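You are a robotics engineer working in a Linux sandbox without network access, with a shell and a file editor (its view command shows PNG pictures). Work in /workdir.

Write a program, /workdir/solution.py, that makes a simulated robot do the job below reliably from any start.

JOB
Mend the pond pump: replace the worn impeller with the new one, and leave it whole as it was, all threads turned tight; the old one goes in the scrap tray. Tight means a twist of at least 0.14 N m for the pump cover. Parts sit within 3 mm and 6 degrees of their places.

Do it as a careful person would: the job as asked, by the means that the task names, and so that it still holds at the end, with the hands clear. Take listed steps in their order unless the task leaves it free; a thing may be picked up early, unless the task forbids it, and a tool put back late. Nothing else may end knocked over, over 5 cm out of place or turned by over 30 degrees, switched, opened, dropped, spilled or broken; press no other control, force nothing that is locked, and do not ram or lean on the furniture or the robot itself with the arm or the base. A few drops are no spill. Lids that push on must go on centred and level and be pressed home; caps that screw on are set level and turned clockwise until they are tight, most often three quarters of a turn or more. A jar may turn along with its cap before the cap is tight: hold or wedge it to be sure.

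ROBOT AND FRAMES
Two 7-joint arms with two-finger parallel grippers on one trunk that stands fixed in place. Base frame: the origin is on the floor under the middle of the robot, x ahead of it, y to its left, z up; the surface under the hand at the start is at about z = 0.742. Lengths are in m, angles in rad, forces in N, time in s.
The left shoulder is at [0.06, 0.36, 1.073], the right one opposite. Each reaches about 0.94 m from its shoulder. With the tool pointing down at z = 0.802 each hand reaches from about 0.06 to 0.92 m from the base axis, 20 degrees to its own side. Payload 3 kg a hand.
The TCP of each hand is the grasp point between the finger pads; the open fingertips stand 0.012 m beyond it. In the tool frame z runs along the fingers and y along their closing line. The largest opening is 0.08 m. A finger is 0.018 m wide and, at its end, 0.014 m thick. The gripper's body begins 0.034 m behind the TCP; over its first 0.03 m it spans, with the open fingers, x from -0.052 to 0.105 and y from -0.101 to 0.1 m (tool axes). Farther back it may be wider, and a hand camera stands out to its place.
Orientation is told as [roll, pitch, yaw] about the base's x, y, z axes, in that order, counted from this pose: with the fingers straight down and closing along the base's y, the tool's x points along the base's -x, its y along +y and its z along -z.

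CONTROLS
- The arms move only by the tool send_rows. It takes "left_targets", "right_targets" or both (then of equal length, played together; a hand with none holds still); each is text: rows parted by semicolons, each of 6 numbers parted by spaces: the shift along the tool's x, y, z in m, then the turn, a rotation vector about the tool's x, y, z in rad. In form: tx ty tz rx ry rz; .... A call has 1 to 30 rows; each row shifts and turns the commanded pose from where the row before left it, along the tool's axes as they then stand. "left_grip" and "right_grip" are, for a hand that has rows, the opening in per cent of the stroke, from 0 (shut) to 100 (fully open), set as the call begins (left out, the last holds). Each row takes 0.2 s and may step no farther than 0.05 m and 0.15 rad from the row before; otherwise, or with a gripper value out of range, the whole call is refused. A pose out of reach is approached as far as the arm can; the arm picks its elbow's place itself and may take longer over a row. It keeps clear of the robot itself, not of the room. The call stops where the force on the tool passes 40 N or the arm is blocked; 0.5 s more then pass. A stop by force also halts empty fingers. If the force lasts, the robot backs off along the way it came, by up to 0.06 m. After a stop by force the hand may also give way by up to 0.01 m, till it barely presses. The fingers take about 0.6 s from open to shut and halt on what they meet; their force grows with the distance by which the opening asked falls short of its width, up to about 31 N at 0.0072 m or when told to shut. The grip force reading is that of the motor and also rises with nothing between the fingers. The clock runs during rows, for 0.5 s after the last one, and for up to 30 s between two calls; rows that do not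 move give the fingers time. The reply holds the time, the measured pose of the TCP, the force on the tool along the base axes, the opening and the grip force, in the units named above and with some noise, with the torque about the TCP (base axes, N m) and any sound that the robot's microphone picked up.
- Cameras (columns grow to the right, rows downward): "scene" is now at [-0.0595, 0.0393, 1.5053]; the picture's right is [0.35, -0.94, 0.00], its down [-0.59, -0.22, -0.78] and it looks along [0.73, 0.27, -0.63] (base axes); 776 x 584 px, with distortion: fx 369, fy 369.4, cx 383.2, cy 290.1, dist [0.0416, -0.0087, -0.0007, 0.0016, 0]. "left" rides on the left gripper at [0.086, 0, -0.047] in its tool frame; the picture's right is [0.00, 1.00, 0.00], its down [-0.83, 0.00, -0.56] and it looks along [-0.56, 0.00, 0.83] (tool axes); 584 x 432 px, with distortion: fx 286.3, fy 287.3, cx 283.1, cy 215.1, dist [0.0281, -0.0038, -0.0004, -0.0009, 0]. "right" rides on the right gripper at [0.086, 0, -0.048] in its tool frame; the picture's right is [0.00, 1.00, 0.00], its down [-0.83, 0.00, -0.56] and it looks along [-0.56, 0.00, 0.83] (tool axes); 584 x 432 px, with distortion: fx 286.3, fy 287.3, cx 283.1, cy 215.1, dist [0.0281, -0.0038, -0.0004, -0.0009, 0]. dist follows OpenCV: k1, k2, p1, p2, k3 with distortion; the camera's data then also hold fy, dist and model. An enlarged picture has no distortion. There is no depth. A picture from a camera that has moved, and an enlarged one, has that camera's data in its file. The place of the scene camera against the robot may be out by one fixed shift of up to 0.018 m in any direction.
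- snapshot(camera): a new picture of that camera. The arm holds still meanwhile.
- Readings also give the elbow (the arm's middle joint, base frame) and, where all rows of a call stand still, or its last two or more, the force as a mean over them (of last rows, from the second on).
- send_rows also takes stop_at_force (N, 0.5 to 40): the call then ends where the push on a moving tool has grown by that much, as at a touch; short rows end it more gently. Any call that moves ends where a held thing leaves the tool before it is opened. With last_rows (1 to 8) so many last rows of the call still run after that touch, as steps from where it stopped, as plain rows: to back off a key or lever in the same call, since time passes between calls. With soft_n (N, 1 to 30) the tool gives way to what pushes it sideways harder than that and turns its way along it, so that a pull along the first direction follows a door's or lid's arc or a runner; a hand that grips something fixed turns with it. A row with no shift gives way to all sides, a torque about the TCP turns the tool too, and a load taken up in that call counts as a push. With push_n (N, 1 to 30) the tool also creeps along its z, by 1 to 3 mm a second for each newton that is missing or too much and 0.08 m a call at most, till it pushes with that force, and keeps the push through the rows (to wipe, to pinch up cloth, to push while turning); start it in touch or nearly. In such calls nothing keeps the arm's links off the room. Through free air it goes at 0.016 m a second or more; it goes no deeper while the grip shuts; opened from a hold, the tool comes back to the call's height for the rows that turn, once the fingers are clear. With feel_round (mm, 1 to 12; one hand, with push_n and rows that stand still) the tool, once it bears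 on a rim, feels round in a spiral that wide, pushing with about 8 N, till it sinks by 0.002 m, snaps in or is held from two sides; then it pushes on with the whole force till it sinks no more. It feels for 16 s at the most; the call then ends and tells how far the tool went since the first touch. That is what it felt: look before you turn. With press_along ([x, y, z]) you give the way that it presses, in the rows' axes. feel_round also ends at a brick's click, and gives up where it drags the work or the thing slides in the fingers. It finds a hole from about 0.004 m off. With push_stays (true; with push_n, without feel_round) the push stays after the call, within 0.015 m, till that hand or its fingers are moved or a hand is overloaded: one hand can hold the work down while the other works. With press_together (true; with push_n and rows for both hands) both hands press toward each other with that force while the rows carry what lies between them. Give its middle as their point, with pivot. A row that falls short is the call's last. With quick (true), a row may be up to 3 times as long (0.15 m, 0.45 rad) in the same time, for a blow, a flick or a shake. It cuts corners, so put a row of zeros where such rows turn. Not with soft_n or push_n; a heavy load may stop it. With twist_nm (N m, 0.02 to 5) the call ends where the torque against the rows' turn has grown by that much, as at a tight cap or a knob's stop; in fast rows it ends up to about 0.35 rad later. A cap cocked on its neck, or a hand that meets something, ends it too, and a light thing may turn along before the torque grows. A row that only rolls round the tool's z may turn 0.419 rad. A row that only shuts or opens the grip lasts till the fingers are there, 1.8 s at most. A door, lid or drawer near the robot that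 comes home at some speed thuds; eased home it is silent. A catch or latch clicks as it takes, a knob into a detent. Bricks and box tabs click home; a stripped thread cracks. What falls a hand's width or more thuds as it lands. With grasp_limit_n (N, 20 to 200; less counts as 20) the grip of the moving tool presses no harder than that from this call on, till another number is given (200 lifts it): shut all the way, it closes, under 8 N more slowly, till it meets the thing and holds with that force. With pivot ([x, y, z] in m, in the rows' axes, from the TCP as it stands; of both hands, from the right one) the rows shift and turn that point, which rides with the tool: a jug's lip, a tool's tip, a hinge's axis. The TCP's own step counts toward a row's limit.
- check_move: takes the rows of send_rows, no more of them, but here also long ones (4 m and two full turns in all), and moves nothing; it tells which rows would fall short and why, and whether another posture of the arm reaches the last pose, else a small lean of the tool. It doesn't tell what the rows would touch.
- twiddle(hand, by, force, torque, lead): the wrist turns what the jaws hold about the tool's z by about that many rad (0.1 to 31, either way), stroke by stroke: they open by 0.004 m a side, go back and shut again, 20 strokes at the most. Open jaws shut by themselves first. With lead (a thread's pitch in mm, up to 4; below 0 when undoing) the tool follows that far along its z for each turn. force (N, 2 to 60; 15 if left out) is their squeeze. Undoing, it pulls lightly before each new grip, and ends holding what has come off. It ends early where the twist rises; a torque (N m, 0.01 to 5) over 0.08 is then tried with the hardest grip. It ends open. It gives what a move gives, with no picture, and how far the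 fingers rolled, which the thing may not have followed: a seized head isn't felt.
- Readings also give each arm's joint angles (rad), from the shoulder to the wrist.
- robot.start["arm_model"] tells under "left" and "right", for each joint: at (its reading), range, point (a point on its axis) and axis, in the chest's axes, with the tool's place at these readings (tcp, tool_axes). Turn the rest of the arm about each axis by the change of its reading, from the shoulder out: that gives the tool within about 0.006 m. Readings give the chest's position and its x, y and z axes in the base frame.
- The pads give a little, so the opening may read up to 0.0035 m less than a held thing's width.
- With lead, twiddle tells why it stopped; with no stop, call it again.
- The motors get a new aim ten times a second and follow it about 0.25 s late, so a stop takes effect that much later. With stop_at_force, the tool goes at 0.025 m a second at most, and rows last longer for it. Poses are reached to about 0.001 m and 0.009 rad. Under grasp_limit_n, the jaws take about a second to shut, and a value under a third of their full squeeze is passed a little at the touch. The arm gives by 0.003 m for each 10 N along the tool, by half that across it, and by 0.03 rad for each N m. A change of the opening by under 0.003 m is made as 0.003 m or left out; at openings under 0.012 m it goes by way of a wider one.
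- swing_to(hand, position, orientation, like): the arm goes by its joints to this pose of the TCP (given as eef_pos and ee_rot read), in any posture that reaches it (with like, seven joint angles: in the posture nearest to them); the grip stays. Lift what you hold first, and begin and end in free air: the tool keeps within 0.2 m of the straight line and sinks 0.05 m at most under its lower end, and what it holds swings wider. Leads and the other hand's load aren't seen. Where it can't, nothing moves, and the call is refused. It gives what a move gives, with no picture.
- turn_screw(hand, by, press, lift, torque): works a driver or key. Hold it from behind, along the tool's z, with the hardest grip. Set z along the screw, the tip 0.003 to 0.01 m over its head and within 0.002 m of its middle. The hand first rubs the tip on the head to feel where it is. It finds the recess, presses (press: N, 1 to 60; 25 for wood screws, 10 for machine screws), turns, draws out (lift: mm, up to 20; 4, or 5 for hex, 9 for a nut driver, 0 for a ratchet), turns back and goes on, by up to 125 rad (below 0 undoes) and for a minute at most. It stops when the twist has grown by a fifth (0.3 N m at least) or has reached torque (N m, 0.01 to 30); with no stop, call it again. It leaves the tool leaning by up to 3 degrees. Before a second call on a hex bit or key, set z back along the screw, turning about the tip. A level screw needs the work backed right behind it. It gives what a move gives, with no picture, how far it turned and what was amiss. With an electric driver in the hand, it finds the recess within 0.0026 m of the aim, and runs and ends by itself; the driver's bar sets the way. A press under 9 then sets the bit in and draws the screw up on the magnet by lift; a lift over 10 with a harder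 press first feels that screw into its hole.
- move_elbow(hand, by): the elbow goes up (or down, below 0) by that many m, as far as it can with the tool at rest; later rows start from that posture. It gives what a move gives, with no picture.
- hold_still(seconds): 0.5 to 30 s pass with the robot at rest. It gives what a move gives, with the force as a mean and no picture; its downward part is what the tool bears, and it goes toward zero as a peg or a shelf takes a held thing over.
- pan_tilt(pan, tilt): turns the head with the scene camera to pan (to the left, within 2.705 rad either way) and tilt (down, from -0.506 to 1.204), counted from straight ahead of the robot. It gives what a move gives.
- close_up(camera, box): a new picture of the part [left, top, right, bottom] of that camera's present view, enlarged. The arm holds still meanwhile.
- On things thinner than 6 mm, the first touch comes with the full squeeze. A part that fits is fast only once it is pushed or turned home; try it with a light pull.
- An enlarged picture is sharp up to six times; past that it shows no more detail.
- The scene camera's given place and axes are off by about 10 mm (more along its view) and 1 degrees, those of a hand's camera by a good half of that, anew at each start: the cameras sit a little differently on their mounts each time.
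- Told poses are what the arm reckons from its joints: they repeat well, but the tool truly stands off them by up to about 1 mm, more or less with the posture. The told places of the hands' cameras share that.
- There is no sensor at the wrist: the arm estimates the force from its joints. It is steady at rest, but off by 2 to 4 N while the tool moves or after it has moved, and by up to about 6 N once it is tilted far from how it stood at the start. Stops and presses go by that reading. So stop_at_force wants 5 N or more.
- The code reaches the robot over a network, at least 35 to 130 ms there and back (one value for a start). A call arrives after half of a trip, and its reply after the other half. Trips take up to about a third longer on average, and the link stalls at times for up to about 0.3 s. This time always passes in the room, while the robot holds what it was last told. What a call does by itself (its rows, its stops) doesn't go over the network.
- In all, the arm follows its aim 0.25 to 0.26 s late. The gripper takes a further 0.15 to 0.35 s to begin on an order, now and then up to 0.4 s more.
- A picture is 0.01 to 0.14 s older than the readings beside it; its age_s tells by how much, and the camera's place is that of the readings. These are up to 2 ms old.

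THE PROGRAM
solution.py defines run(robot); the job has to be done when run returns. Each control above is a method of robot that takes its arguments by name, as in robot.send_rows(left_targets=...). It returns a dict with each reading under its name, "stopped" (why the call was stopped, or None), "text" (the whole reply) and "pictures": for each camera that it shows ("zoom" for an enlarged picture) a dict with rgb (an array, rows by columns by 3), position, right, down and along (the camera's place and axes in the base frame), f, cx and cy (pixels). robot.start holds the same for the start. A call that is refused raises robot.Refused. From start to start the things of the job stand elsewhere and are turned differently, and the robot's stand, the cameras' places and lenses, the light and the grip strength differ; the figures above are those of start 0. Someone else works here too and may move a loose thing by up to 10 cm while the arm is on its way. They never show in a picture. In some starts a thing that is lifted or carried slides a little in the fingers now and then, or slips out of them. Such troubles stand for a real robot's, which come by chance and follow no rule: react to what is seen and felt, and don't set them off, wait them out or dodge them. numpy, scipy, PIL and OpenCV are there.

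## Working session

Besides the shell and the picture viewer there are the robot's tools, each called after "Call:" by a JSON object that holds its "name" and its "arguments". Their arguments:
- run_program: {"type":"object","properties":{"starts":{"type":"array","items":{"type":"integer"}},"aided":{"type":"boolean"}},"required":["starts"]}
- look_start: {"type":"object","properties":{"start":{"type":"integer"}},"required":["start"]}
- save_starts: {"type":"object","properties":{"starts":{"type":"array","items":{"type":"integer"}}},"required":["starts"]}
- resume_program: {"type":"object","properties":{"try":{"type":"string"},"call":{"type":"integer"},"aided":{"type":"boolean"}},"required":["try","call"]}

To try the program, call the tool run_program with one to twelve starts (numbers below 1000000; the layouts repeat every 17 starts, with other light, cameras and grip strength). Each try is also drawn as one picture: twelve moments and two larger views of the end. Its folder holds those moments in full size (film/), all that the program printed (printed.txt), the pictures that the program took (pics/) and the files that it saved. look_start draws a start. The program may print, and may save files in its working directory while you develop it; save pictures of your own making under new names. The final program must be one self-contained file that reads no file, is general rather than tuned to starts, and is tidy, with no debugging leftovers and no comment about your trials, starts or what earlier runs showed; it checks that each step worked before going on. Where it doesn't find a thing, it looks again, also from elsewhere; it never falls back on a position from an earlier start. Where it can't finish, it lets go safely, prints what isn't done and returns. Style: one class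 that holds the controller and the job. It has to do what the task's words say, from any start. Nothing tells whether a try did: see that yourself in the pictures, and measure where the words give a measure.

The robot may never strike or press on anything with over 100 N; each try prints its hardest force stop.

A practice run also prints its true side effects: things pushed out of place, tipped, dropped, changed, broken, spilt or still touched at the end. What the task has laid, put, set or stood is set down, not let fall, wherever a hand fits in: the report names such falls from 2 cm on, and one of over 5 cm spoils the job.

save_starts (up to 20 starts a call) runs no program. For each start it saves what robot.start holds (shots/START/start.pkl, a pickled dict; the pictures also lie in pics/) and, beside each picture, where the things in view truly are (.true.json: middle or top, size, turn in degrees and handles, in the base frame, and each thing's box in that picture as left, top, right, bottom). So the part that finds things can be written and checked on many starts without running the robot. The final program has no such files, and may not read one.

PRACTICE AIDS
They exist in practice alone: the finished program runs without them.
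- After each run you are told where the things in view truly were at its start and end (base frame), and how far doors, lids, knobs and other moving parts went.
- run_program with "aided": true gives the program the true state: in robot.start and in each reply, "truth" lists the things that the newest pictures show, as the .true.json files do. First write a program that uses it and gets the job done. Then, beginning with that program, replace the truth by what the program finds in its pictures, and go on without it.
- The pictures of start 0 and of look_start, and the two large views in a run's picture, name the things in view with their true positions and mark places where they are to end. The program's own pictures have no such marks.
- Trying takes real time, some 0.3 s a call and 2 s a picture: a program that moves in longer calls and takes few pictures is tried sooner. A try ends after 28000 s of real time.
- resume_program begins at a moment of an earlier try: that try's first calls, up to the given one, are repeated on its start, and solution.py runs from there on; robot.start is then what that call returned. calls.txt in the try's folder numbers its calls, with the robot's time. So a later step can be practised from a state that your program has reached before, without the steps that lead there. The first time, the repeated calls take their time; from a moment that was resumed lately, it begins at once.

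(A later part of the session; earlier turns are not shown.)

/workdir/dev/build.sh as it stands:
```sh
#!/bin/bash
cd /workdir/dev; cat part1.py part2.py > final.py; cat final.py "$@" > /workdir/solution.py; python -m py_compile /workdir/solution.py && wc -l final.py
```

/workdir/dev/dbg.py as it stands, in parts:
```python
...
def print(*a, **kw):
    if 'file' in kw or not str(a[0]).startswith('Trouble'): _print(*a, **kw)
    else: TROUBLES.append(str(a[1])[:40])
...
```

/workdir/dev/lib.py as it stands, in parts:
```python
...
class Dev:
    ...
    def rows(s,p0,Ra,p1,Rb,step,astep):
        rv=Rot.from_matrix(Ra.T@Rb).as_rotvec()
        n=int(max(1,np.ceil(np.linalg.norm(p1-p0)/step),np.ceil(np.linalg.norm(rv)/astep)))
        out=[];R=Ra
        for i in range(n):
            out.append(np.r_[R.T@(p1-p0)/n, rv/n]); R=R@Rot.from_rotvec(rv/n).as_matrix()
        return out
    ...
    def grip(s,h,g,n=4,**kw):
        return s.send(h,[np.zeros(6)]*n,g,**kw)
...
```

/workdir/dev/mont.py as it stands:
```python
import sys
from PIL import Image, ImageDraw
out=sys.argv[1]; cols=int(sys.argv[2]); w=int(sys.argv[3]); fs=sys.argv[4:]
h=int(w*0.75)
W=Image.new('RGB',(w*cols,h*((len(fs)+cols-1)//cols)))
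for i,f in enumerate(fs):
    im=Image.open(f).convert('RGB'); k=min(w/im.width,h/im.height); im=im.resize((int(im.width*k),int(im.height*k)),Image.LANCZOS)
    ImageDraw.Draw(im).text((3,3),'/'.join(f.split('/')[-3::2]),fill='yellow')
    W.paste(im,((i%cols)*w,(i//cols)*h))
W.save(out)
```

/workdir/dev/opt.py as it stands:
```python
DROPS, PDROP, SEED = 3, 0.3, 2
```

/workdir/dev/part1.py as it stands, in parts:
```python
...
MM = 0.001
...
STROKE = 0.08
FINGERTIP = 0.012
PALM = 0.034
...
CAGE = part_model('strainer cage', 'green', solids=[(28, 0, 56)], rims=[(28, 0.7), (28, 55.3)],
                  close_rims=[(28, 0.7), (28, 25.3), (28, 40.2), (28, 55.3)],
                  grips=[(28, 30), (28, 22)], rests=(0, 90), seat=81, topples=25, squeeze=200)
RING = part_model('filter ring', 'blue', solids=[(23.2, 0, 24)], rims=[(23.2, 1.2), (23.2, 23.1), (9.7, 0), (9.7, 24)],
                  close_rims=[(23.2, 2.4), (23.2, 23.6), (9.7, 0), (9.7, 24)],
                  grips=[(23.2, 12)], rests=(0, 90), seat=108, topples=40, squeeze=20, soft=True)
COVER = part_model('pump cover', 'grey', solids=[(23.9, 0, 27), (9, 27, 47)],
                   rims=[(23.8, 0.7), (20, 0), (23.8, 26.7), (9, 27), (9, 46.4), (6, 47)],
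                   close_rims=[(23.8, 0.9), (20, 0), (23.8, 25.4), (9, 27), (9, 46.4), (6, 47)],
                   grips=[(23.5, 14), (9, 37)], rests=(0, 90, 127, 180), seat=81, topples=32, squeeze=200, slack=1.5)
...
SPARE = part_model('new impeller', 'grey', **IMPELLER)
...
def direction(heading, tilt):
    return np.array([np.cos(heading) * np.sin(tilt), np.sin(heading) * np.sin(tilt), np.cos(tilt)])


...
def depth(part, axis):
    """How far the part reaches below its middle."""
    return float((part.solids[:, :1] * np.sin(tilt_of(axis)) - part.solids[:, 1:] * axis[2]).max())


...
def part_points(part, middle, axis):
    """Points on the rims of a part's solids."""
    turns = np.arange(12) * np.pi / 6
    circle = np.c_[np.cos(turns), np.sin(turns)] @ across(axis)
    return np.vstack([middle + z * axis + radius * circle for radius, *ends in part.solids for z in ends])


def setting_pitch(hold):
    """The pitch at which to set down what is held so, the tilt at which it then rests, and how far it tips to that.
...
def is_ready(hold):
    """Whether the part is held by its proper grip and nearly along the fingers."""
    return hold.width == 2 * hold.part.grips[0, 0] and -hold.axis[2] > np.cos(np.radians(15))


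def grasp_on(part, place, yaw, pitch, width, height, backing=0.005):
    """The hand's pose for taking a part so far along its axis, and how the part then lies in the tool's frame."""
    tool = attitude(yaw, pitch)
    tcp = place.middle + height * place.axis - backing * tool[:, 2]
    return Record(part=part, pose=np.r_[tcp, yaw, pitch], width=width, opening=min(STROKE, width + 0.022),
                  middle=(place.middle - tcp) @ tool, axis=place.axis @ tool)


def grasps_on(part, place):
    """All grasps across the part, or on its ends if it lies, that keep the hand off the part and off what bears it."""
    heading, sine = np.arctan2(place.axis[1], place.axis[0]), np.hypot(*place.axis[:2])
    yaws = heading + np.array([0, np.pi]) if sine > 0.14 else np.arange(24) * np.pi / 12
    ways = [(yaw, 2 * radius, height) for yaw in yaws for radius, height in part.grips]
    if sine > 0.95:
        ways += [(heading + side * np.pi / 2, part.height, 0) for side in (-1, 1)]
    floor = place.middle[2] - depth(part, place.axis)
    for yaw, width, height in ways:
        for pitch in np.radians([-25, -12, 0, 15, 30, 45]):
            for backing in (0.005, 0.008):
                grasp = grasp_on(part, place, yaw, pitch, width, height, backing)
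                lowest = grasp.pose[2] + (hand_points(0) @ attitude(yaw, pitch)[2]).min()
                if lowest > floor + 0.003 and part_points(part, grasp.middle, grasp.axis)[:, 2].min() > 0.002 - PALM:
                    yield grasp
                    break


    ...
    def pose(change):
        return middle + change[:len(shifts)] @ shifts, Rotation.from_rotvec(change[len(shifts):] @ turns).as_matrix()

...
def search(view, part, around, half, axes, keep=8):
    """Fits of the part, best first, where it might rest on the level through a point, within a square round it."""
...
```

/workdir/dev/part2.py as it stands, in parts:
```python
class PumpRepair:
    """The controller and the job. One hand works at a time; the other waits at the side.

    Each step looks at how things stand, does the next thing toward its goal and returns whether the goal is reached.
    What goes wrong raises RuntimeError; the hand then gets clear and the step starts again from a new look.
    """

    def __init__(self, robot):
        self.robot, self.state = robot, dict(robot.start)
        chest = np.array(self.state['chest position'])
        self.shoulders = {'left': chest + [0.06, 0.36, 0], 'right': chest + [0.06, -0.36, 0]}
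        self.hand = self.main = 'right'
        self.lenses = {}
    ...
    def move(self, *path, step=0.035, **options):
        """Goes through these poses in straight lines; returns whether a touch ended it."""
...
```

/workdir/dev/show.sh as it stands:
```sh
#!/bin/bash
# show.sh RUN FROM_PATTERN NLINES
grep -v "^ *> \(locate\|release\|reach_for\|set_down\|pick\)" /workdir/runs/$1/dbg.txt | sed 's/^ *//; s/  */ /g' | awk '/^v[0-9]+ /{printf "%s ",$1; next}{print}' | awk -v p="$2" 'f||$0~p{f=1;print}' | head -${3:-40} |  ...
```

```bash
cd /workdir/dev; python - <<'EOF'
s=open('part1.py').read()
def rep(a,b):
    global s
    assert s.count(a)==1,(s.count(a),a); s=s.replace(a,b)
rep('''    return Record(part=part, pose=np.r_[tcp, yaw, pitch], width=width, opening=min(STROKE, width + 0.022),
                  middle=(place.middle - tcp) @ tool, axis=place.axis @ tool)
''','''    opening = min(STROKE, max(width + 0.022, 2 * part.radius + 0.01))
    return Record(part=part, pose=np.r_[tcp, yaw, pitch], width=width, opening=opening,
                  middle=(place.middle - tcp) @ tool, axis=place.axis @ tool)


def fits_the_hand(grasp):
    """Whether the part stays off the palm, and the closing fingers meet it only at the grip."""
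    pads = np.array([(x, grasp.width / 2 + MM, z) for x in (-0.009, 0, 0.009) for z in np.linspace(-PALM, FINGERTIP)])
    along = (pads - grasp.middle) @ grasp.axis
    off_axis = np.linalg.norm(np.cross(pads - grasp.middle, grasp.axis), axis=1)
    return (part_points(grasp.part, grasp.middle, grasp.axis)[:, 2].min() > 0.002 - PALM
            and not any(((low < along) & (along < high) & (off_axis < radius)).any()
                        for radius, low, high in grasp.part.solids))
''')
rep('''                if lowest > floor + 0.003 and part_points(part, grasp.middle, grasp.axis)[:, 2].min() > 0.002 - PALM:
''','''                if lowest > floor + 0.003 and fits_the_hand(grasp):
''')
open('part1.py','w').write(s)
EOF
cat part1.py part2.py > final.py; cat > t_grasp.py <<'EOF'
from final import *
for part in (CAGE,RING,COVER,SPARE):
    for t in list(np.degrees(part.rests))+([180] if part is CAGE else []):
        ax=direction(0.3,np.radians(t)); pl=Record(middle=np.array([.6,0,.742+depth(part,ax)]),axis=ax)
        G=list(grasps_on(part,pl)); rows={}
        for g in G:
            s=setting_pitch(g); key=(round(g.width*1e3),round(np.degrees(g.pose[4])),round(np.degrees(s.pitch)),round(np.degrees(s.rest)),round(np.degrees(s.miss)))
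            rows[key]=1.0*(s.rest>0)+s.miss+0.2*abs(g.pose[4])+0.6*(not is_ready(g))
        print(part.name,round(t),len(G),' '.join('w%d p%d>%d r%d m%d'%k+' c%.2f;'%c for k,c in sorted(rows.items(),key=lambda x:x[1])[:5]))
EOF
python t_grasp.py
```

```text
strainer cage 0 192 w56 p0>0 r0 m0 c0.00; w56 p-12>-12 r0 m0 c0.04; w56 p15>15 r0 m0 c0.65; w56 p-25>-25 r0 m0 c0.69; w56 p30>30 r0 m0 c0.70;
strainer cage 90 33 w56 p-25>62 r0 m3 c0.74; w56 p-25>58 r0 m7 c0.81; w56 p-12>62 r0 m16 c0.92; w56 p-12>60 r0 m18 c0.95; w56 p45>-30 r0 m15 c1.02;
strainer cage 180 264 w56 p-25>62 r90 m3 c1.74; w56 p-25>61 r90 m4 c1.76; w56 p-12>62 r90 m16 c1.92; w56 p45>-30 r90 m15 c2.02; w56 p0>62 r90 m28 c2.09;
filter ring 0 120 w46 p0>0 r0 m0 c0.00; w46 p-12>-12 r0 m0 c0.04; w46 p15>15 r0 m0 c0.65; w46 p-25>-25 r0 m0 c0.69; w46 p30>30 r0 m0 c0.70;
filter ring 90 24 w46 p-25>50 r0 m16 c0.96; w46 p45>-28 r0 m17 c1.05; w46 p-12>53 r0 m25 c1.09; w46 p0>54 r0 m36 c1.22; w46 p30>-30 r0 m30 c1.23;
pump cover 0 288 w47 p0>0 r0 m0 c0.00; w47 p-12>-12 r0 m0 c0.04; w18 p0>0 r0 m0 c0.60; w18 p-12>-12 r0 m0 c0.64; w47 p15>15 r0 m0 c0.65;
pump cover 90 31 w18 p-25>62 r0 m3 c0.74; w18 p-12>62 r0 m16 c0.92; w47 p-25>51 r0 m14 c0.93; w18 p45>-30 r0 m15 c1.02; w47 p45>-29 r0 m16 c1.04;
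pump cover 127 13 w47 p0>37 r90 m0 c1.60; w47 p-12>25 r90 m0 c1.64; w47 p15>-22 r90 m0 c1.65; w47 p15>52 r90 m0 c1.65; w47 p-25>12 r90 m0 c1.69;
pump cover 180 144 w47 p-25>57 r90 m8 c1.83; w47 p-12>58 r90 m20 c1.99; w47 p45>-30 r90 m15 c2.02; w47 p0>58 r90 m32 c2.15; w47 p30>-30 r90 m30 c2.23;
new impeller 0 144 w31 p0>0 r0 m0 c0.00; w31 p-12>-12 r0 m0 c0.04; w31 p15>15 r0 m0 c0.65; w31 p-25>-25 r0 m0 c0.69; w31 p30>30 r0 m0 c0.70;
new impeller 81 25 w31 p-25>56 r0 m0 c0.69; w19 p-25>54 r0 m3 c0.73; w31 p-12>62 r0 m7 c0.76; w31 p45>-30 r0 m6 c0.86; w31 p0>0 r81 m0 c1.60;
new impeller 180 144 w19 p-25>54 r81 m20 c2.05; w19 p-25>54 r81 m21 c2.05; w19 p-12>58 r81 m29 c2.16; w19 p-12>58 r81 m30 c2.16; w19 p45>-30 r81 m24 c2.18;
```

```bash
cd /workdir/dev; ./show.sh 024_start37 "put_on #316" 12 200; grep -h "< inspect" ../runs/02[234]_*/dbg.txt | grep "TRUE err" | python -c "
import sys,re,numpy as np
for l in sys.stdin:
    m=re.search(r'< inspect (\w+ \w+).*-> \((.*?)\) TRUE err \[(.*?)\] tilt (\d+)',l); e=np.array(m[3].split(),float); t=float(re.search(r'tilt (\S+)',m[2])[1]); T=float(m[4])
    dt=abs(t-T) if 'ring' not in m[1] else min(abs(t-T),abs(180-t-T))
    if np.abs(e).max()>3 or dt>5: print(m[1],re.sub(' +',' ',m[2]),e,T)
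"
```

```text
> put_on #316 t642 pump cover
v061 v062 < inspect pump cover ([ 0.504 -0.108 0.7666] tilt 90.0 hd 39 sc 0.00) -> ([ 0.5052 -0.1062 0.7653] tilt 86.8 hd 37 sc 0.64) TRUE err [-0.8 0.8 -0.7] tilt 90
< choose_grasp left grasp([ 0.5004 -0.1099 0.7683 0.654 0.7854] w47 m[-6.3 -0. -2.1] a[-0.67 -0. -0.75])
v063 < close_on 0.0468 29.3
v064 < check_hold m [-8. 0. -1.9] a [-0.674 -0. -0.739] sc 0.63 gap 0.0468 TRUE err [ 1.3 0.7 -1.6] tilt 90
< choose_setting left [ 0.504 -0.108 0.7427] [ 0.4992 -0.1119 0.7659 0.688 -0.4887]
#337 t674 send_rows {'stop_at_force': 6} [ 0.499 -0.1116 0.766 0.6846 -0.489 ] F [-0.4, -1.4, -1.0] gap 0.0468 stopped in row 7 (left hand): TOUCH's line, as far 
> put_on #340 t679 pump cover
v065 v066 < inspect pump cover ([ 0.504 -0.108 0.7662] tilt 0.0 hd 0 sc 0.00) -> ([ 0.5071 -0.104 0.7654] tilt 0.1 hd -8 sc 0.81) TRUE err [-0.9 1. 0.4] tilt 0
< choose_grasp left grasp([ 0.5071 -0.104 0.7609 0.2618 0. ] w47 m[-0. -0. -4.5] a[-0. -0. -1.])
v067 < close_on 0.0463 28.9
v068 < check_hold m [-0.5 0. -4.8] a [ 0.018 0. -1. ] sc 0.76 gap 0.0463 TRUE err [ 0.2 -0.6 0.5] tilt 0
filter ring [0.6089 0.0026 0.8712] tilt 19.7 hd -179 sc 0.44 [-1.1  1.6 -2.8] 46.0
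worn impeller [0.7014 0.0643 0.7652] tilt 2.7 hd 114 sc 0.67 [ 2.4 -2.7 -3.8] 0.0
pump cover [ 0.6159 -0.0628 0.7646] tilt 134.9 hd -2 sc 0.69 [-2.1  1.2  2.6] 126.0
pump cover [ 0.6156 -0.0629 0.7645] tilt 135.0 hd -1 sc 0.67 [-2.4  1.1  2.5] 126.0
```

```bash
cd /workdir/dev; echo "DROPS, PDROP, SEED = 4, 0.35, 3" > opt.py; ./build.sh dbg.py opt.py
```

```text
1240 final.py
```

Call:
{"name": "run_program", "arguments": {"starts": [36,38,41,43,44,45,48,49,50,54], "aided": true}}

```text
start 36: the program ran to its end; ended at 643 s after 313 calls; force stops 0; side effects: none; picture: runs/025_start36/film.png
truly, at the start (base frame, m): new impeller middle [0.562, -0.165, 0.769], turned 164.0 degrees; filter ring middle [0.67, -0.05, 0.862], turned -90.0 degrees; pump cover middle [0.67, -0.05, 0.847], turned -90.0 degrees; strainer cage middle [0.67, -0.05, 0.851], turned -90.0 degrees; scrap tray top [0.739, 0.189, 0.746], turned -54.0 degrees; spares holder middle [0.674, -0.206, 0.76], turned -87.0 degrees; scrap tray middle [0.739, 0.189, 0.757], turned -54.0 degrees
truly, at the end (base frame, m): 
Not done: put the worn impeller in the scrap tray, fit the new impeller, screw the pump cover tight, fit the filter ring, press the strainer cage home
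11 troubles ['the filter ring slipped from the fingers', 'the pump cover slipped from the fingers', 'the scrap tray is not in sight and reach', 'the worn impeller slipped from the finge']

start 38: the program ran to its end; ended at 651 s after 315 calls; force stops 0; side effects: none; picture: runs/025_start38/film.png
truly, at the start (base frame, m): new impeller middle [0.619, -0.073, 0.769], turned 45.0 degrees; filter ring middle [0.72, 0.0, 0.862], turned -90.0 degrees; pump cover middle [0.72, 0.0, 0.847], turned -90.0 degrees; strainer cage middle [0.72, 0.0, 0.851], turned -90.0 degrees; scrap tray top [0.575, 0.257, 0.746], turned -87.0 degrees; spares holder middle [0.638, -0.209, 0.76], turned -111.0 degrees; scrap tray middle [0.575, 0.257, 0.757], turned -87.0 degrees
truly, at the end (base frame, m): new impeller middle [0.719, 0.0, 0.818], turned 45.0 degrees; filter ring middle [0.72, 0.0, 0.862], turned -87.0 degrees; pump cover middle [0.72, 0.0, 0.847], turned -92.0 degrees; strainer cage middle [0.72, 0.0, 0.851], turned -91.0 degrees; worn impeller middle [0.586, 0.236, 0.773], turned -90.0 degrees; scrap tray top [0.575, 0.257, 0.746], turned -87.0 degrees; scrap tray middle [0.575, 0.257, 0.757], turned -87.0 degrees
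The pump is mended.
4 troubles ['the filter ring slipped from the fingers', 'the worn impeller slipped from the finge']

start 41: the program ran to its end; ended at 1022 s after 496 calls; force stops 0; side effects: none; picture: runs/025_start41/film.png
truly, at the start (base frame, m): new impeller middle [0.606, -0.186, 0.769], turned 93.0 degrees; filter ring middle [0.67, -0.05, 0.862], turned -90.0 degrees; pump cover middle [0.67, -0.05, 0.847], turned -90.0 degrees; strainer cage middle [0.67, -0.05, 0.851], turned -90.0 degrees; scrap tray top [0.738, 0.141, 0.746], turned -71.0 degrees; scrap tray middle [0.738, 0.141, 0.757], turned -71.0 degrees; spares holder middle [0.555, -0.188, 0.76], turned -92.0 degrees
truly, at the end (base frame, m): filter ring middle [0.67, -0.05, 0.862], turned 74.0 degrees; pump cover middle [0.67, -0.05, 0.847], turned 89.0 degrees; strainer cage middle [0.67, -0.05, 0.851], turned -90.0 degrees; worn impeller middle [0.733, 0.131, 0.773], turned -89.0 degrees; scrap tray top [0.738, 0.141, 0.746], turned -71.0 degrees
The pump is mended.
7 troubles ['the filter ring slipped from the fingers', 'the hand met something on its way', 'the new impeller slipped from the finger']

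start 43: the program ran to its end; ended at 849 s after 411 calls; force stops 1, the hardest at 40 N; side effects: none; picture: runs/025_start43/film.png
truly, at the start (base frame, m): new impeller middle [0.653, -0.225, 0.769], turned 82.0 degrees; filter ring middle [0.77, -0.05, 0.862], turned -90.0 degrees; pump cover middle [0.77, -0.05, 0.847], turned -90.0 degrees; strainer cage middle [0.77, -0.05, 0.851], turned -90.0 degrees; scrap tray top [0.666, 0.2, 0.746], turned -112.0 degrees; scrap tray middle [0.666, 0.2, 0.757], turned -112.0 degrees; pond pump leaflet middle [1.016, 0.079, 0.875], turned -74.0 degrees
truly, at the end (base frame, m): filter ring middle [0.77, -0.05, 0.862], turned 166.0 degrees; pump cover middle [0.77, -0.05, 0.847], turned 121.0 degrees; strainer cage middle [0.77, -0.05, 0.851], turned -90.0 degrees; worn impeller middle [0.669, 0.201, 0.773], turned -89.0 degrees; scrap tray top [0.666, 0.2, 0.746], turned -112.0 degrees
The pump is mended.
4 troubles ['the filter ring slipped from the fingers', 'the new impeller slipped from the finger', 'the pump cover slipped from the fingers', 'the worn impeller slipped from the finge']

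start 44: the program ran to its end; ended at 912 s after 432 calls; force stops 0; side effects: none; picture: runs/025_start44/film.png
truly, at the start (base frame, m): new impeller middle [0.58, -0.33, 0.769], turned 155.0 degrees; filter ring middle [0.67, -0.1, 0.862], turned -90.0 degrees; pump cover middle [0.67, -0.1, 0.847], turned -90.0 degrees; strainer cage middle [0.67, -0.1, 0.851], turned -90.0 degrees; scrap tray top [0.64, 0.161, 0.746], turned -91.0 degrees; scrap tray middle [0.64, 0.161, 0.757], turned -91.0 degrees; spares holder middle [0.771, -0.324, 0.76], turned -93.0 degrees
truly, at the end (base frame, m): filter ring middle [0.67, -0.099, 0.862], turned -54.0 degrees; pump cover middle [0.67, -0.1, 0.847], turned -22.0 degrees; strainer cage middle [0.67, -0.1, 0.851], turned -90.0 degrees; worn impeller middle [0.639, 0.164, 0.773], turned 133.0 degrees; scrap tray top [0.64, 0.161, 0.746], turned -91.0 degrees
The pump is mended.
5 troubles ['the filter ring is no longer where it wa', 'the filter ring slipped from the fingers', 'the pump cover slipped from the fingers', 'the worn impeller slipped from the finge']

start 45: the program ran to its end; ended at 625 s after 275 calls; force stops 0; side effects: pp foam on the floor; picture: runs/025_start45/film.png
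truly, at the start (base frame, m): new impeller middle [0.685, -0.117, 0.769], turned -46.0 degrees; filter ring middle [0.62, 0.0, 0.862], turned -90.0 degrees; pump cover middle [0.62, 0.0, 0.847], turned -90.0 degrees; strainer cage middle [0.62, 0.0, 0.851], turned -90.0 degrees; scrap tray top [0.685, 0.16, 0.746], turned -86.0 degrees; spares holder middle [0.538, -0.123, 0.76], turned -79.0 degrees; scrap tray middle [0.685, 0.16, 0.757], turned -86.0 degrees
truly, at the end (base frame, m): new impeller middle [0.685, -0.117, 0.769], turned -46.0 degrees; filter ring middle [0.231, 0.678, 0.014], turned -104.0 degrees; pump cover middle [0.62, 0.0, 0.847], turned -90.0 degrees; strainer cage middle [0.432, 0.036, 0.77], turned -90.0 degrees; scrap tray top [0.685, 0.16, 0.746], turned -86.0 degrees
Not done: take off the filter ring, unscrew the pump cover, put the worn impeller in the scrap tray, fit the new impeller, screw the pump cover tight, fit the filter ring, press the strainer cage home
9 troubles ['the filter ring is nowhere to be seen', 'the filter ring slipped from the fingers']

start 48: the program ran to its end; ended at 767 s after 369 calls; force stops 0; side effects: none; picture: runs/025_start48/film.png
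truly, at the start (base frame, m): new impeller middle [0.593, -0.24, 0.769], turned 1.0 degrees; filter ring middle [0.72, -0.1, 0.862], turned -90.0 degrees; pump cover middle [0.72, -0.1, 0.847], turned -90.0 degrees; strainer cage middle [0.72, -0.1, 0.851], turned -90.0 degrees; scrap tray top [0.747, 0.122, 0.746], turned -60.0 degrees; scrap tray middle [0.747, 0.122, 0.757], turned -60.0 degrees; spares holder middle [0.705, -0.266, 0.76], turned -105.0 degrees
truly, at the end (base frame, m): new impeller middle [0.721, -0.1, 0.818], turned 0.0 degrees; filter ring middle [0.72, -0.1, 0.862], turned -89.0 degrees; pump cover middle [0.72, -0.1, 0.847], turned 89.0 degrees; strainer cage middle [0.72, -0.1, 0.851], turned -90.0 degrees; worn impeller middle [0.752, 0.12, 0.773], turned -113.0 degrees; scrap tray top [0.747, 0.122, 0.746], turned -60.0 degrees
The pump is mended.
1 troubles ['the worn impeller is no longer where it ']

start 49: the program ran to its end; ended at 1984 s after 755 calls; force stops 0; side effects: pp cover on the floor; picture: runs/025_start49/film.png
truly, at the start (base frame, m): new impeller middle [0.748, 0.041, 0.769], turned -78.0 degrees; filter ring middle [0.72, -0.05, 0.862], turned -90.0 degrees; pump cover middle [0.72, -0.05, 0.847], turned -90.0 degrees; strainer cage middle [0.72, -0.05, 0.851], turned -90.0 degrees; scrap tray top [0.653, 0.231, 0.746], turned -104.0 degrees; scrap tray middle [0.653, 0.231, 0.757], turned -104.0 degrees; spares holder middle [0.73, -0.217, 0.76], turned -56.0 degrees
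truly, at the end (base frame, m): new impeller middle [0.72, -0.05, 0.818], turned 61.0 degrees; filter ring middle [0.587, -0.164, 0.754], turned -89.0 degrees; pump cover middle [-1.829, -0.074, 0.026], turned -15.0 degrees; strainer cage middle [0.51, -0.058, 0.77], turned -72.0 degrees; worn impeller middle [0.656, 0.232, 0.773], turned 145.0 degrees; scrap tray top [0.653, 0.231, 0.746], turned -104.0 degrees
Not done: screw the pump cover tight, fit the filter ring, press the strainer cage home
14 troubles ['the arm fell short', 'the filter ring slipped from the fingers', 'the new impeller slipped from the finger', 'the pump cover is nowhere to be seen']

start 50: the program ran to its end; ended at 548 s after 249 calls; force stops 0; side effects: none; picture: runs/025_start50/film.png
truly, at the start (base frame, m): new impeller middle [0.625, -0.23, 0.769], turned -34.0 degrees; filter ring middle [0.57, -0.1, 0.862], turned -90.0 degrees; pump cover middle [0.57, -0.1, 0.847], turned -90.0 degrees; strainer cage middle [0.57, -0.1, 0.851], turned -90.0 degrees; scrap tray top [0.614, 0.178, 0.746], turned -62.0 degrees; scrap tray middle [0.614, 0.178, 0.757], turned -62.0 degrees; spares holder middle [0.491, -0.263, 0.76], turned -95.0 degrees; pond pump leaflet middle [0.85, 0.0, 0.875], turned -94.0 degrees
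truly, at the end (base frame, m): new impeller middle [0.625, -0.23, 0.769], turned -34.0 degrees; filter ring middle [0.502, 0.023, 0.765], turned -49.0 degrees; pump cover middle [0.495, -0.027, 0.763], turned 18.0 degrees; strainer cage middle [0.43, 0.01, 0.77], turned -100.0 degrees; worn impeller middle [0.556, 0.006, 0.755], turned -96.0 degrees; scrap tray top [0.614, 0.178, 0.746], turned -62.0 degrees; spares holder middle [0.491, -0.263, 0.76], turned -95.0 degrees
Not done: put the worn impeller in the scrap tray, fit the new impeller, screw the pump cover tight, fit the filter ring, press the strainer cage home
12 troubles ['no hand can get at the worn impeller', 'the filter ring slipped from the fingers', 'the hand met something on its way', 'the pump cover slipped from the fingers']

start 54: the program ran to its end; ended at 1143 s after 550 calls; force stops 0; side effects: none; picture: runs/025_start54/film.png
truly, at the start (base frame, m): new impeller middle [0.608, -0.239, 0.755], turned 137.0 degrees; filter ring middle [0.77, 0.0, 0.862], turned -90.0 degrees; pump cover middle [0.77, 0.0, 0.847], turned -90.0 degrees; strainer cage middle [0.77, 0.0, 0.851], turned -90.0 degrees; scrap tray top [0.676, 0.297, 0.746], turned -57.0 degrees; scrap tray middle [0.676, 0.297, 0.757], turned -57.0 degrees; spares holder middle [0.673, -0.153, 0.76], turned -126.0 degrees
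truly, at the end (base frame, m): filter ring middle [0.77, 0.0, 0.862], turned 169.0 degrees; pump cover middle [0.77, 0.0, 0.847], turned -123.0 degrees; strainer cage middle [0.77, 0.0, 0.851], turned 141.0 degrees; worn impeller middle [0.684, 0.292, 0.773], turned -90.0 degrees; scrap tray top [0.676, 0.297, 0.746], turned -57.0 degrees
The pump is mended.
10 troubles ['the hand met something on its way', 'the new impeller is no longer where it w', 'the new impeller slipped from the finger', 'the strainer cage slipped from the finge']
```

```bash
cd /workdir/dev; for s in 36 45 49 50; do echo == $s; grep -n "###\|!!" ../runs/025_start$s/dbg.txt | sed 's/  */ /g; s/ q \[.*//; s/RuntimeError//' | grep -v "slipped.*gap 0.0[78]" | cut -c1-170 | head -9; done
```

```text
== 36
61:### DROP filter ring [ 0.6694 -0.0501 0.9022 0.002 -0.002 ]
86:### DROP pump cover [ 0.6354 -0.131 0.8632 3.086 -0.012 ]
125:### DROP worn impeller [0.6124 0.1415 0.844 0.002 0.007 ]
162:### DROP worn impeller [ 0.508 0.1335 0.8337 -1.93 0.789 ]
171: !! scrap #245: ('the scrap tray is not in sight and reach') left [ 0.5187 0.1639 0.8663 -1.772 0.004 ] gap 0.0799
181: !! scrap #258: ('the scrap tray is not in sight and reach') left [ 0.534 0.1751 0.8652 -0.003 -0. ] gap 0.0799
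188: !! scrap #266: ('the scrap tray is not in sight and reach') left [ 0.5323 0.1766 0.8662 -0.005 0.004 ] gap 0.0799
195: !! scrap #274: ('the scrap tray is not in sight and reach') left [ 0.5347 0.1775 0.8647 0.002 -0. ] gap 0.0799
208: !! scrap #292: ('the scrap tray is not in sight and reach') left [ 0.535 0.1755 0.8662 -0.003 -0.003 ] gap 0.0799
== 45
61:### DROP filter ring [ 0.5988 0.0313 0.9017 -0.007 0.002 ]
77: !! locate #123: ('the filter ring is nowhere to be seen') right [ 0.5429 -0.4517 1.0428 -0.002 0. ] gap 0.08
87: !! locate #144: ('the filter ring is nowhere to be seen') right [ 0.5433 -0.4521 1.0428 -0.005 0. ] gap 0.08
97: !! locate #165: ('the filter ring is nowhere to be seen') right [ 0.5435 -0.4513 1.0424 -0.002 0. ] gap 0.08
107: !! locate #186: ('the filter ring is nowhere to be seen') right [ 0.5425 -0.4503 1.0417 0.002 0.004 ] gap 0.08
117: !! locate #207: ('the filter ring is nowhere to be seen') right [ 0.5435 -0.4512 1.0422 0.005 0. ] gap 0.08
127: !! locate #228: ('the filter ring is nowhere to be seen') right [ 0.5432 -0.4513 1.0421 0.003 0. ] gap 0.08
137: !! locate #249: ('the filter ring is nowhere to be seen') right [ 0.5427 -0.4521 1.0422 -0.002 -0. ] gap 0.08
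147: !! locate #270: ('the filter ring is nowhere to be seen') right [ 0.5433 -0.4514 1.0426 -0.004 0.002 ] gap 0.08
== 49
61: !! set_down #95: ('the filter ring slipped from the fingers') right [ 0.5525 -0.2027 0.8036 -0.0001 0.016 ] gap 0.0436
81:### DROP pump cover [0.5382 0.0524 0.8055 1. 0. ]
115: !! reach_for #165: ('the worn impeller is no longer where it was') left [0.4313 0.0124 0.849 0.005 0.005 ] gap 0.053
132:### DROP worn impeller [ 0.4593 -0.0483 0.8487 -1.049 -0.131 ]
188:### DROP new impeller [ 0.7327 -0.0042 0.9029 0.265 0. ]
255:### DROP pump cover [0.62 0.0108 0.8269 0.435 0.002 ]
310: !! locate #463: ('the pump cover is nowhere to be seen') right [ 0.5871 -0.1495 0.8634 1.759 -0.007 ] gap 0.08
339: !! locate #510: ('the pump cover is nowhere to be seen') right [ 0.6443 -0.4996 1.0424 0.001 0.002 ] gap 0.08
355: !! inspect #535: ('the arm fell short') left [ 0.6913 0.0049 0.9636 -0.848 -0.002 ] gap 0.08
== 50
41: !! set_down #67: ('the strainer cage slipped from the fingers') right [ 0.4328 0.0159 0.8218 -0.002 -0. ] gap 0.0
61:### DROP filter ring [ 0.5077 -0.0037 0.8513 1.101 0.014 ]
82:### DROP pump cover [ 0.5455 -0.0812 0.8789 3.8762 -0.005 ]
106:### DROP worn impeller [ 0.5848 -0.0208 0.8891 -0.004 -0. ]
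128: !! reach_for #177: ('the hand met something on its way') right [0.5609 0.0064 0.7881 3.0087 0.262 ] gap 0.0409
136: !! choose_grasp #188: ('no hand can get at the worn impeller') right [ 0.5697 0.0068 0.867 0. -0.002 ] gap 0.0799
144: !! choose_grasp #196: ('no hand can get at the worn impeller') right [ 0.5695 0.0067 0.8655 -0. 0.002 ] gap 0.0799
152: !! choose_grasp #204: ('no hand can get at the worn impeller') right [0.5702 0.0062 0.8645 0. 0.001 ] gap 0.0799
160: !! choose_grasp #212: ('no hand can get at the worn impeller') right [ 0.5697 0.0061 0.8653 -0.002 0.001 ] gap 0.0799
```

View /workdir/runs/025_start36/film.png

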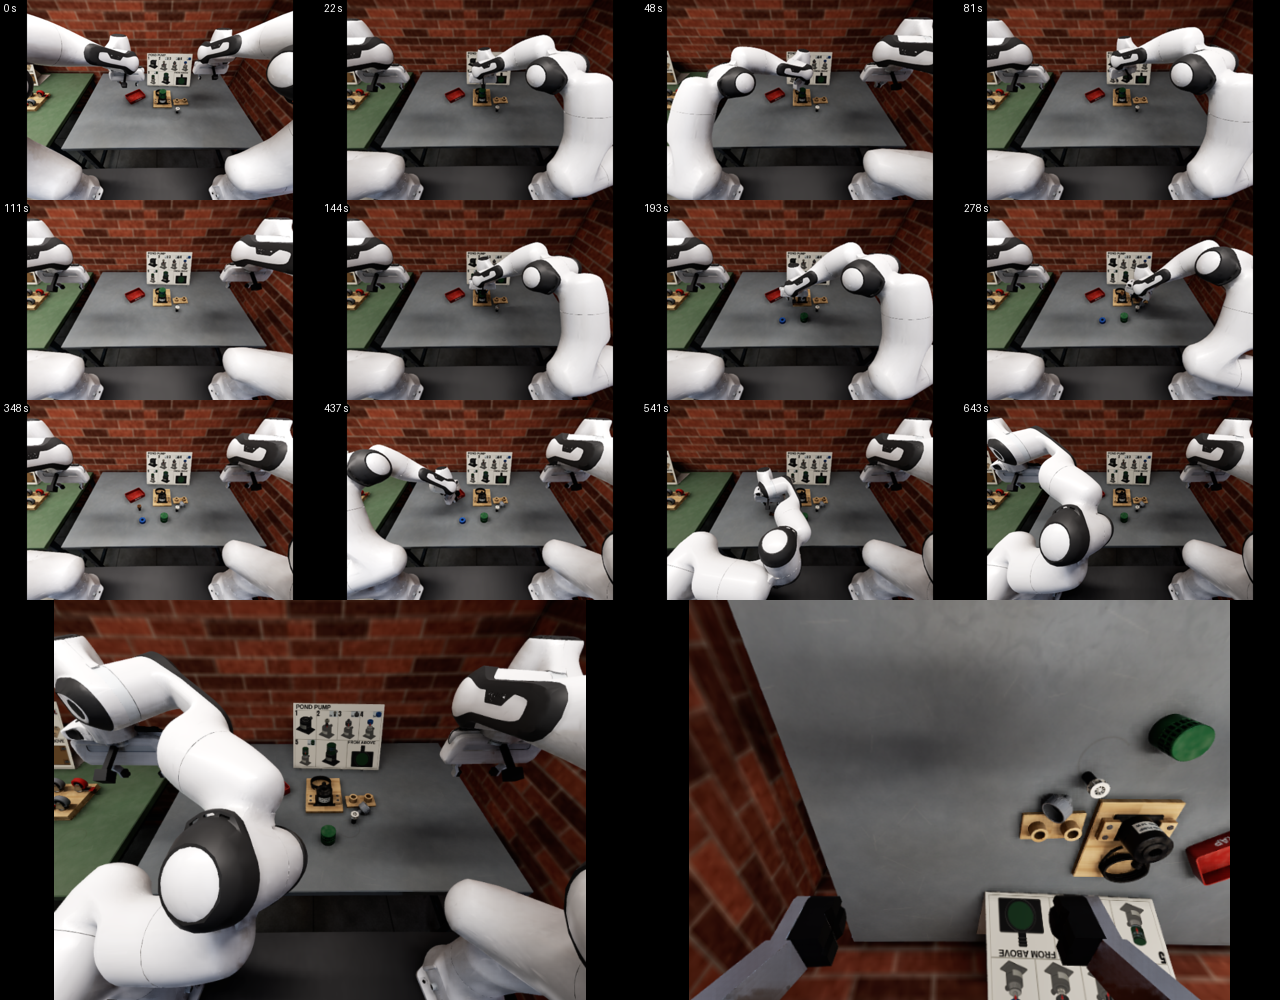

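```bash
cd /workdir/dev; grep -n "!!" ../runs/025_start36/dbg.txt | sed 's/  */ /g; s/RuntimeError.*)//' | cut -c1-170 | head -8; grep -n "^ *2[345][0-9]\b" ../runs/025_start36/calls.txt | cut -c1-110 | head -30; cat > /workdir/solution.py <<'EOF'
def run(robot):
    def show(r):
        print(r['left_joint angles'], r['left_elbow'], r['left_eef_pos'], r['left_ee_rot'], r.get('stopped'), [l for l in r['text'].split('\n') if not l.startswith(('left_','right_','chest','head','t:'))])
    show(robot.start)
    show(robot.move_elbow(hand='left', by=0.3))
    show(robot.move_elbow(hand='left', by=0.3))
    print(robot.start.get('arm_model', {}).get('left'))
EOF
```

```text
63: !! set_down #95:  right [0.595 0.011 0.8544 0. 0.007 ] gap 0.0797 q [0.368, 0.607, 0.258, 1.808, -0.209, 0.759, 0.737]
87: !! set_down #125:  right [ 0.622 -0.1631 0.8304 2.5809 -0.021 ] gap 0.0799 q [-0.25, 0.606, 0.588, 2.016, -0.496, 0.675, -1.927]
126: !! set_down #180:  left [ 0.7059 0.1692 0.8387 -0. 0.009 ] gap 0.0799 q [0.262, 0.679, 0.03, 1.7, -0.024, 0.771, 0.302]
163: !! set_down #234:  left [ 0.5288 0.2291 0.8358 -1.771 1.08 ] gap 0.0799 q [-1.292, -1.417, 1.93, 2.196, 0.426, 0.937, -1.438]
171: !! scrap #245:  left [ 0.5187 0.1639 0.8663 -1.772 0.004 ] gap 0.0799 q [-1.333, -1.134, 1.707, 2.295, 1.314, 1.183, -2.178]
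181: !! scrap #258:  left [ 0.534 0.1751 0.8652 -0.003 -0. ] gap 0.0799 q [-1.368, -1.429, 1.618, 2.251, 1.492, 1.447, -0.473]
188: !! scrap #266:  left [ 0.5323 0.1766 0.8662 -0.005 0.004 ] gap 0.0799 q [-1.367, -1.428, 1.614, 2.255, 1.485, 1.45, -0.475]
195: !! scrap #274:  left [ 0.5347 0.1775 0.8647 0.002 -0. ] gap 0.0799 q [-1.374, -1.428, 1.62, 2.251, 1.491, 1.443, -0.471]
230:230 489.2 s send_rows
231:231 489.2 s close_up
232:232 489.6 s check_move
233:233 494.0 s send_rows
234:234 495.6 s send_rows
235:235 498.1 s hold_still
236:236 499.5 s send_rows
237:237 500.9 s send_rows
238:238 502.2 s send_rows
239:239 503.4 s send_rows
240:240 508.8 s send_rows
241:241 508.8 s close_up
242:242 512.6 s send_rows
243:243 512.6 s close_up
244:244 517.8 s send_rows
245:245 517.8 s close_up
246:246 520.6 s hold_still
247:247 522.0 s send_rows
248:248 523.4 s send_rows
249:249 524.6 s send_rows
250:250 529.3 s send_rows
251:251 529.4 s close_up
252:252 533.5 s send_rows
253:253 533.6 s close_up
254:254 535.3 s send_rows
255:255 537.5 s send_rows
256:256 537.5 s close_up
257:257 541.1 s send_rows
258:258 541.2 s close_up
259:259 543.9 s hold_still
```

Call:
{"name": "resume_program", "arguments": {"try": "025_start36", "call": 250, "aided": true}}

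```text
start 36: the program ran to its end; ended at 532 s after 2 calls; force stops 0; side effects: none; picture: runs/026_start36/film.png
truly, at the start (base frame, m): new impeller middle [0.562, -0.165, 0.769], turned 164.0 degrees; filter ring middle [0.67, -0.05, 0.862], turned -90.0 degrees; pump cover middle [0.67, -0.05, 0.847], turned -90.0 degrees; strainer cage middle [0.67, -0.05, 0.851], turned -90.0 degrees; scrap tray top [0.739, 0.189, 0.746], turned -54.0 degrees; spares holder middle [0.674, -0.206, 0.76], turned -87.0 degrees; scrap tray middle [0.739, 0.189, 0.757], turned -54.0 degrees
truly, at the end (base frame, m): 
[-1.489, -1.234, 0.906, 2.438, 0.848, 1.696, -0.953] [0.101, 0.0739, 1.225] [0.4207, 0.4136, 1.12] [-0.002, 0.0, -0.004] None ["left joints allow a turn about the tool's z of: [4.538, -3.142]"]
[-0.272, -0.613, 0.105, 2.524, 0.066, 1.229, -0.213] [-0.0482, 0.3209, 1.3789] [0.42, 0.4141, 1.1204] [-0.002, 0.0, -0.004] None ['left hand out of reach, approached as far as the arm can: row 1']
[-0.276, -0.613, 0.106, 2.522, 0.068, 1.23, -0.215] [-0.048, 0.32, 1.3789] [0.4199, 0.414, 1.1206] [-0.002, 0.0, -0.004] None ['left hand out of reach, approached as far as the arm can: row 1']
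{'at': [0.28623, -0.02234, 0.08447, 2.17939, 0.00262, 0.98506, 0.36844], 'range': [[-2.86234, 2.86234], [-1.72788, 1.72788], [-2.86234, 2.86234], [0.10472, 3.03687], [-2.86234, 2.86234], [-0.57596, 3.12414], [-3.64774, 2.07694]], 'point': [[0.06, 0.36, 0.0], [0.06, 0.36, 0.0], [0.0532, 0.362, 0.3159], [0.1301, 0.3321, 0.3178], [0.4709, 0.2, 0.174], [0.4709, 0.2, 0.174], [0.5529, 0.1682, 0.067]], 'axis': [[0.0, 0.0, -1.0], [0.2823, 0.9593, 0.0], [0.0215, -0.0063, -0.9998], [0.3622, 0.9321, 0.0019], [-0.7769, 0.3007, 0.5532], [0.3608, 0.9326, -0.0003], [0.0006, 0.0001, 1.0]], 'slides': [False, False, False, False, False, False, False], 'tcp': [0.5529, 0.1682, -0.033], 'tool_axes': [[-1.0, 0.0007, 0.0006], [0.0007, 1.0, -0.0001], [-0.0006, -0.0001, -1.0]]}
```

```bash
cd /workdir/dev; ./show.sh 025_start50 "DROP worn" 22 210 | sed 's/ q \[.*//'; grep -n "^ *v[0-9]" ../runs/025_start50/dbg.txt | sed -n '36,44p' | tr '\n' ' '; sed -n 355p ../runs/025_start49/dbg.txt | sed 's/  */ /g'; sed -n 354p ../runs/025_start49/dbg.txt | sed 's/  */ /g'
```

```text
### DROP worn impeller [ 0.5848 -0.0208 0.8891 -0.004 -0. ]
#148 t319 send_rows {'right_grip': 100} [0.6021 0.078 0.8386 0.005 0.01 ] F [0.4, -0.6, -1.3] gap 0.0799 heard: thud ['heard: thud']
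!! set_down #148: RuntimeError('the worn impeller slipped from the fingers') right [0.6021 0.078 0.8386 0.005 0.01 ] gap 0.0799
> get_clear #148 t319 
> scrap #152 t326 
v034 v035 v036 < inspect worn impeller ([0.602 0.0779 0.8149] tilt 0.3 hd 78 sc 0.00) -> None TRUE [0.556, 0.006, 0.755] tilt 81
v037 v038 v039 < inspect worn impeller ([ 0.5623 -0.0454 0.7525] tilt 87.9 hd 90 sc 0.61) -> None TRUE [0.556, 0.006, 0.755] tilt 81
v040 v041 < inspect worn impeller ([0.5589 0.0056 0.7457] tilt 81.2 hd 176 sc 0.53) -> ([0.5568 0.007 0.7566] tilt 80.6 hd 172 sc 0.60) TRUE err [0.8 1. 1.6] tilt 81
< choose_grasp right grasp([0.5619 0.0063 0.7604 3.0079 0.2618] w19 m[-5.9 -0. 2.3] a[-0.91 -0. -0.41])
v042 #177 t380 send_rows {'stop_at_force': 10} [0.5609 0.0064 0.7881 3.0087 0.262 ] F [1.5, 2.1, 0.3] gap 0.0409 stopped in row 8 (right hand): TOUCH's line, as fa 
!! reach_for #177: RuntimeError('the hand met something on its way') right [0.5609 0.0064 0.7881 3.0087 0.262 ] gap 0.0409
> get_clear #177 t380 
> scrap #181 t387 
v043 v044 < inspect worn impeller ([0.5568 0.007 0.7566] tilt 80.6 hd 172 sc 0.60) -> ([0.557 0.0067 0.7555] tilt 80.5 hd 173 sc 0.63) TRUE err [1. 0.7 0.5] tilt 81
!! choose_grasp #188: RuntimeError('no hand can get at the worn impeller') right [ 0.5697 0.0068 0.867 0. -0.002 ] gap 0.0799
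> get_clear #188 t405 
> scrap #191 t410 
v045 v046 < inspect worn impeller ([0.557 0.0067 0.7555] tilt 80.5 hd 173 sc 0.63) -> ([0.557 0.007 0.7557] tilt 80.5 hd 173 sc 0.61) TRUE err [1. 1. 0.7] tilt 81
!! choose_grasp #196: RuntimeError('no hand can get at the worn impeller') right [ 0.5695 0.0067 0.8655 -0. 0.002 ] gap 0.0799
> get_clear #196 t424 
> scrap #199 t429 
v047 v048 < inspect worn impeller ([0.557 0.007 0.7557] tilt 80.5 hd 173 sc 0.61) -> ([0.5568 0.007 0.7559] tilt 80.6 hd 173 sc 0.62) TRUE err [0.8 1. 0.9] tilt 81
113:      v035 #157 right 114:      v036 #160 right 116:    v037 #163 right 117:      v038 #165 right 118:      v039 #167 right 120:      v040 #169 right 121:      v041 #171 right 126:      v042 #176 right 131:  v043 #185 scene  !! inspect #535: RuntimeError('the arm fell short') left [ 0.6913 0.0049 0.9636 -0.848 -0.002 ] gap 0.08 q [2.855, -1.374, -1.569, 1.318, -1.388, 1.621, 0.188]
 #535 t1308 send_rows {} [ 0.6913 0.0049 0.9636 -0.848 -0.002 ] F [0.2, -2.6, 0.4] gap 0.08 left hand out of reach, approached as far as the arm can: row 10 (row 10: joint 1 at its end (1 is at the shoulder); short by 0.014 m and 0.052 rad) 
```

```bash
cd /workdir/dev; python mont.py /tmp/m1.png 3 520 ../runs/025_start50/v03[4-9].jpg
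```

```text
(no output)
```

View /tmp/m1.png

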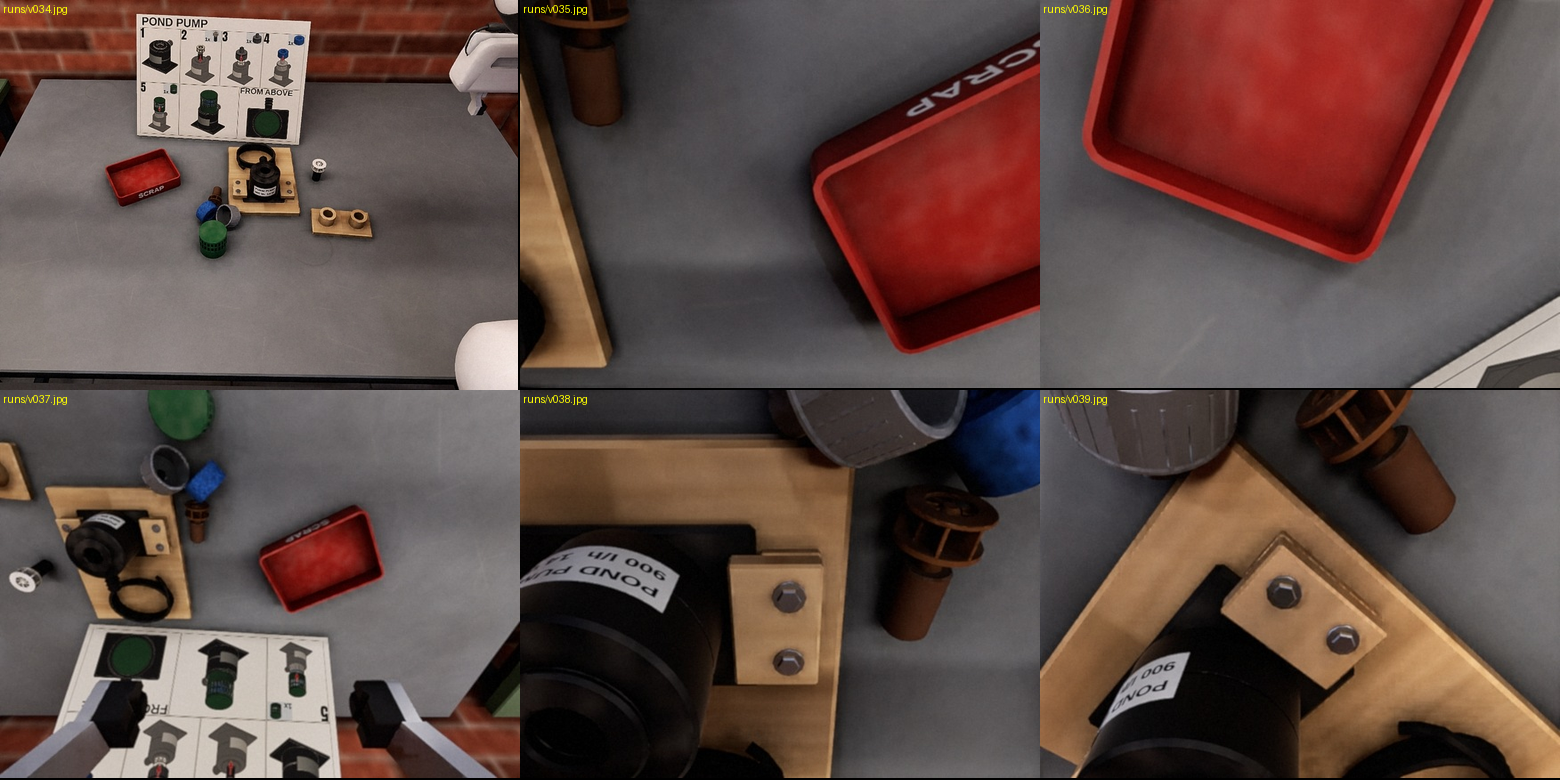

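```bash
cd /workdir/dev; cat part1.py part2.py > final.py; cat final.py - > /workdir/solution.py <<'EOF'

def run(robot):
    def show(r):
        print(r['t'], r['left_joint angles'], r['left_elbow'], r['left_eef_pos'], r['left_ee_rot'], r.get('stopped'), [l for l in r['text'].split('\n') if not l.startswith(('left_','right_','chest','head','t:', 'left joints'))])
    d = PumpRepair.__new__(PumpRepair)
    d.robot, d.state, d.hand, d.held, d.snapped = robot, dict(robot.start), 'left', None, False
    d.shoulders = {'left': np.array([0.06, 0.36, 1.073])}
    show(d.state)
    p = d.pose(); p[2] = 1.12
    try: d.move(p, np.array([0.42, 0.414, 1.12, 0, 0]))
    except RuntimeError as e: print(e)
    show(d.state)
    for like in ([0, 0, 0, 2.1, 0, 1.0, 0],):
        try: show(robot.swing_to(hand='left', position=[0.42, 0.414, 1.12], orientation=[0, 0, 0], like=like))
        except robot.Refused as e: print('refused', e)
EOF
```

```text
(no output)
```

Call:
{"name": "resume_program", "arguments": {"try": "025_start36", "call": 250, "aided": true}}

```text
start 36: the program ran to its end; ended at 534 s after 2 calls; force stops 0; side effects: none; picture: runs/027_start36/film.png
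truly, at the start (base frame, m): new impeller middle [0.562, -0.165, 0.769], turned 164.0 degrees; filter ring middle [0.67, -0.05, 0.862], turned -90.0 degrees; pump cover middle [0.67, -0.05, 0.847], turned -90.0 degrees; strainer cage middle [0.67, -0.05, 0.851], turned -90.0 degrees; scrap tray top [0.739, 0.189, 0.746], turned -54.0 degrees; spares holder middle [0.674, -0.206, 0.76], turned -87.0 degrees; scrap tray middle [0.739, 0.189, 0.757], turned -54.0 degrees
truly, at the end (base frame, m): 
529.3 [-1.489, -1.234, 0.906, 2.438, 0.848, 1.696, -0.953] [0.101, 0.0739, 1.225] [0.4207, 0.4136, 1.12] [-0.002, 0.0, -0.004] None []
530.7 [-1.489, -1.236, 0.904, 2.442, 0.846, 1.696, -0.948] [0.1019, 0.0741, 1.225] [0.4196, 0.4147, 1.12] [-0.002, 0.0, 0.005] None []
533.6 [-0.133, -0.607, -0.012, 2.524, -0.009, 1.227, -0.143] [-0.0521, 0.3459, 1.3798] [0.4199, 0.4139, 1.1197] [0.002, 0.004, -0.002] None []
```

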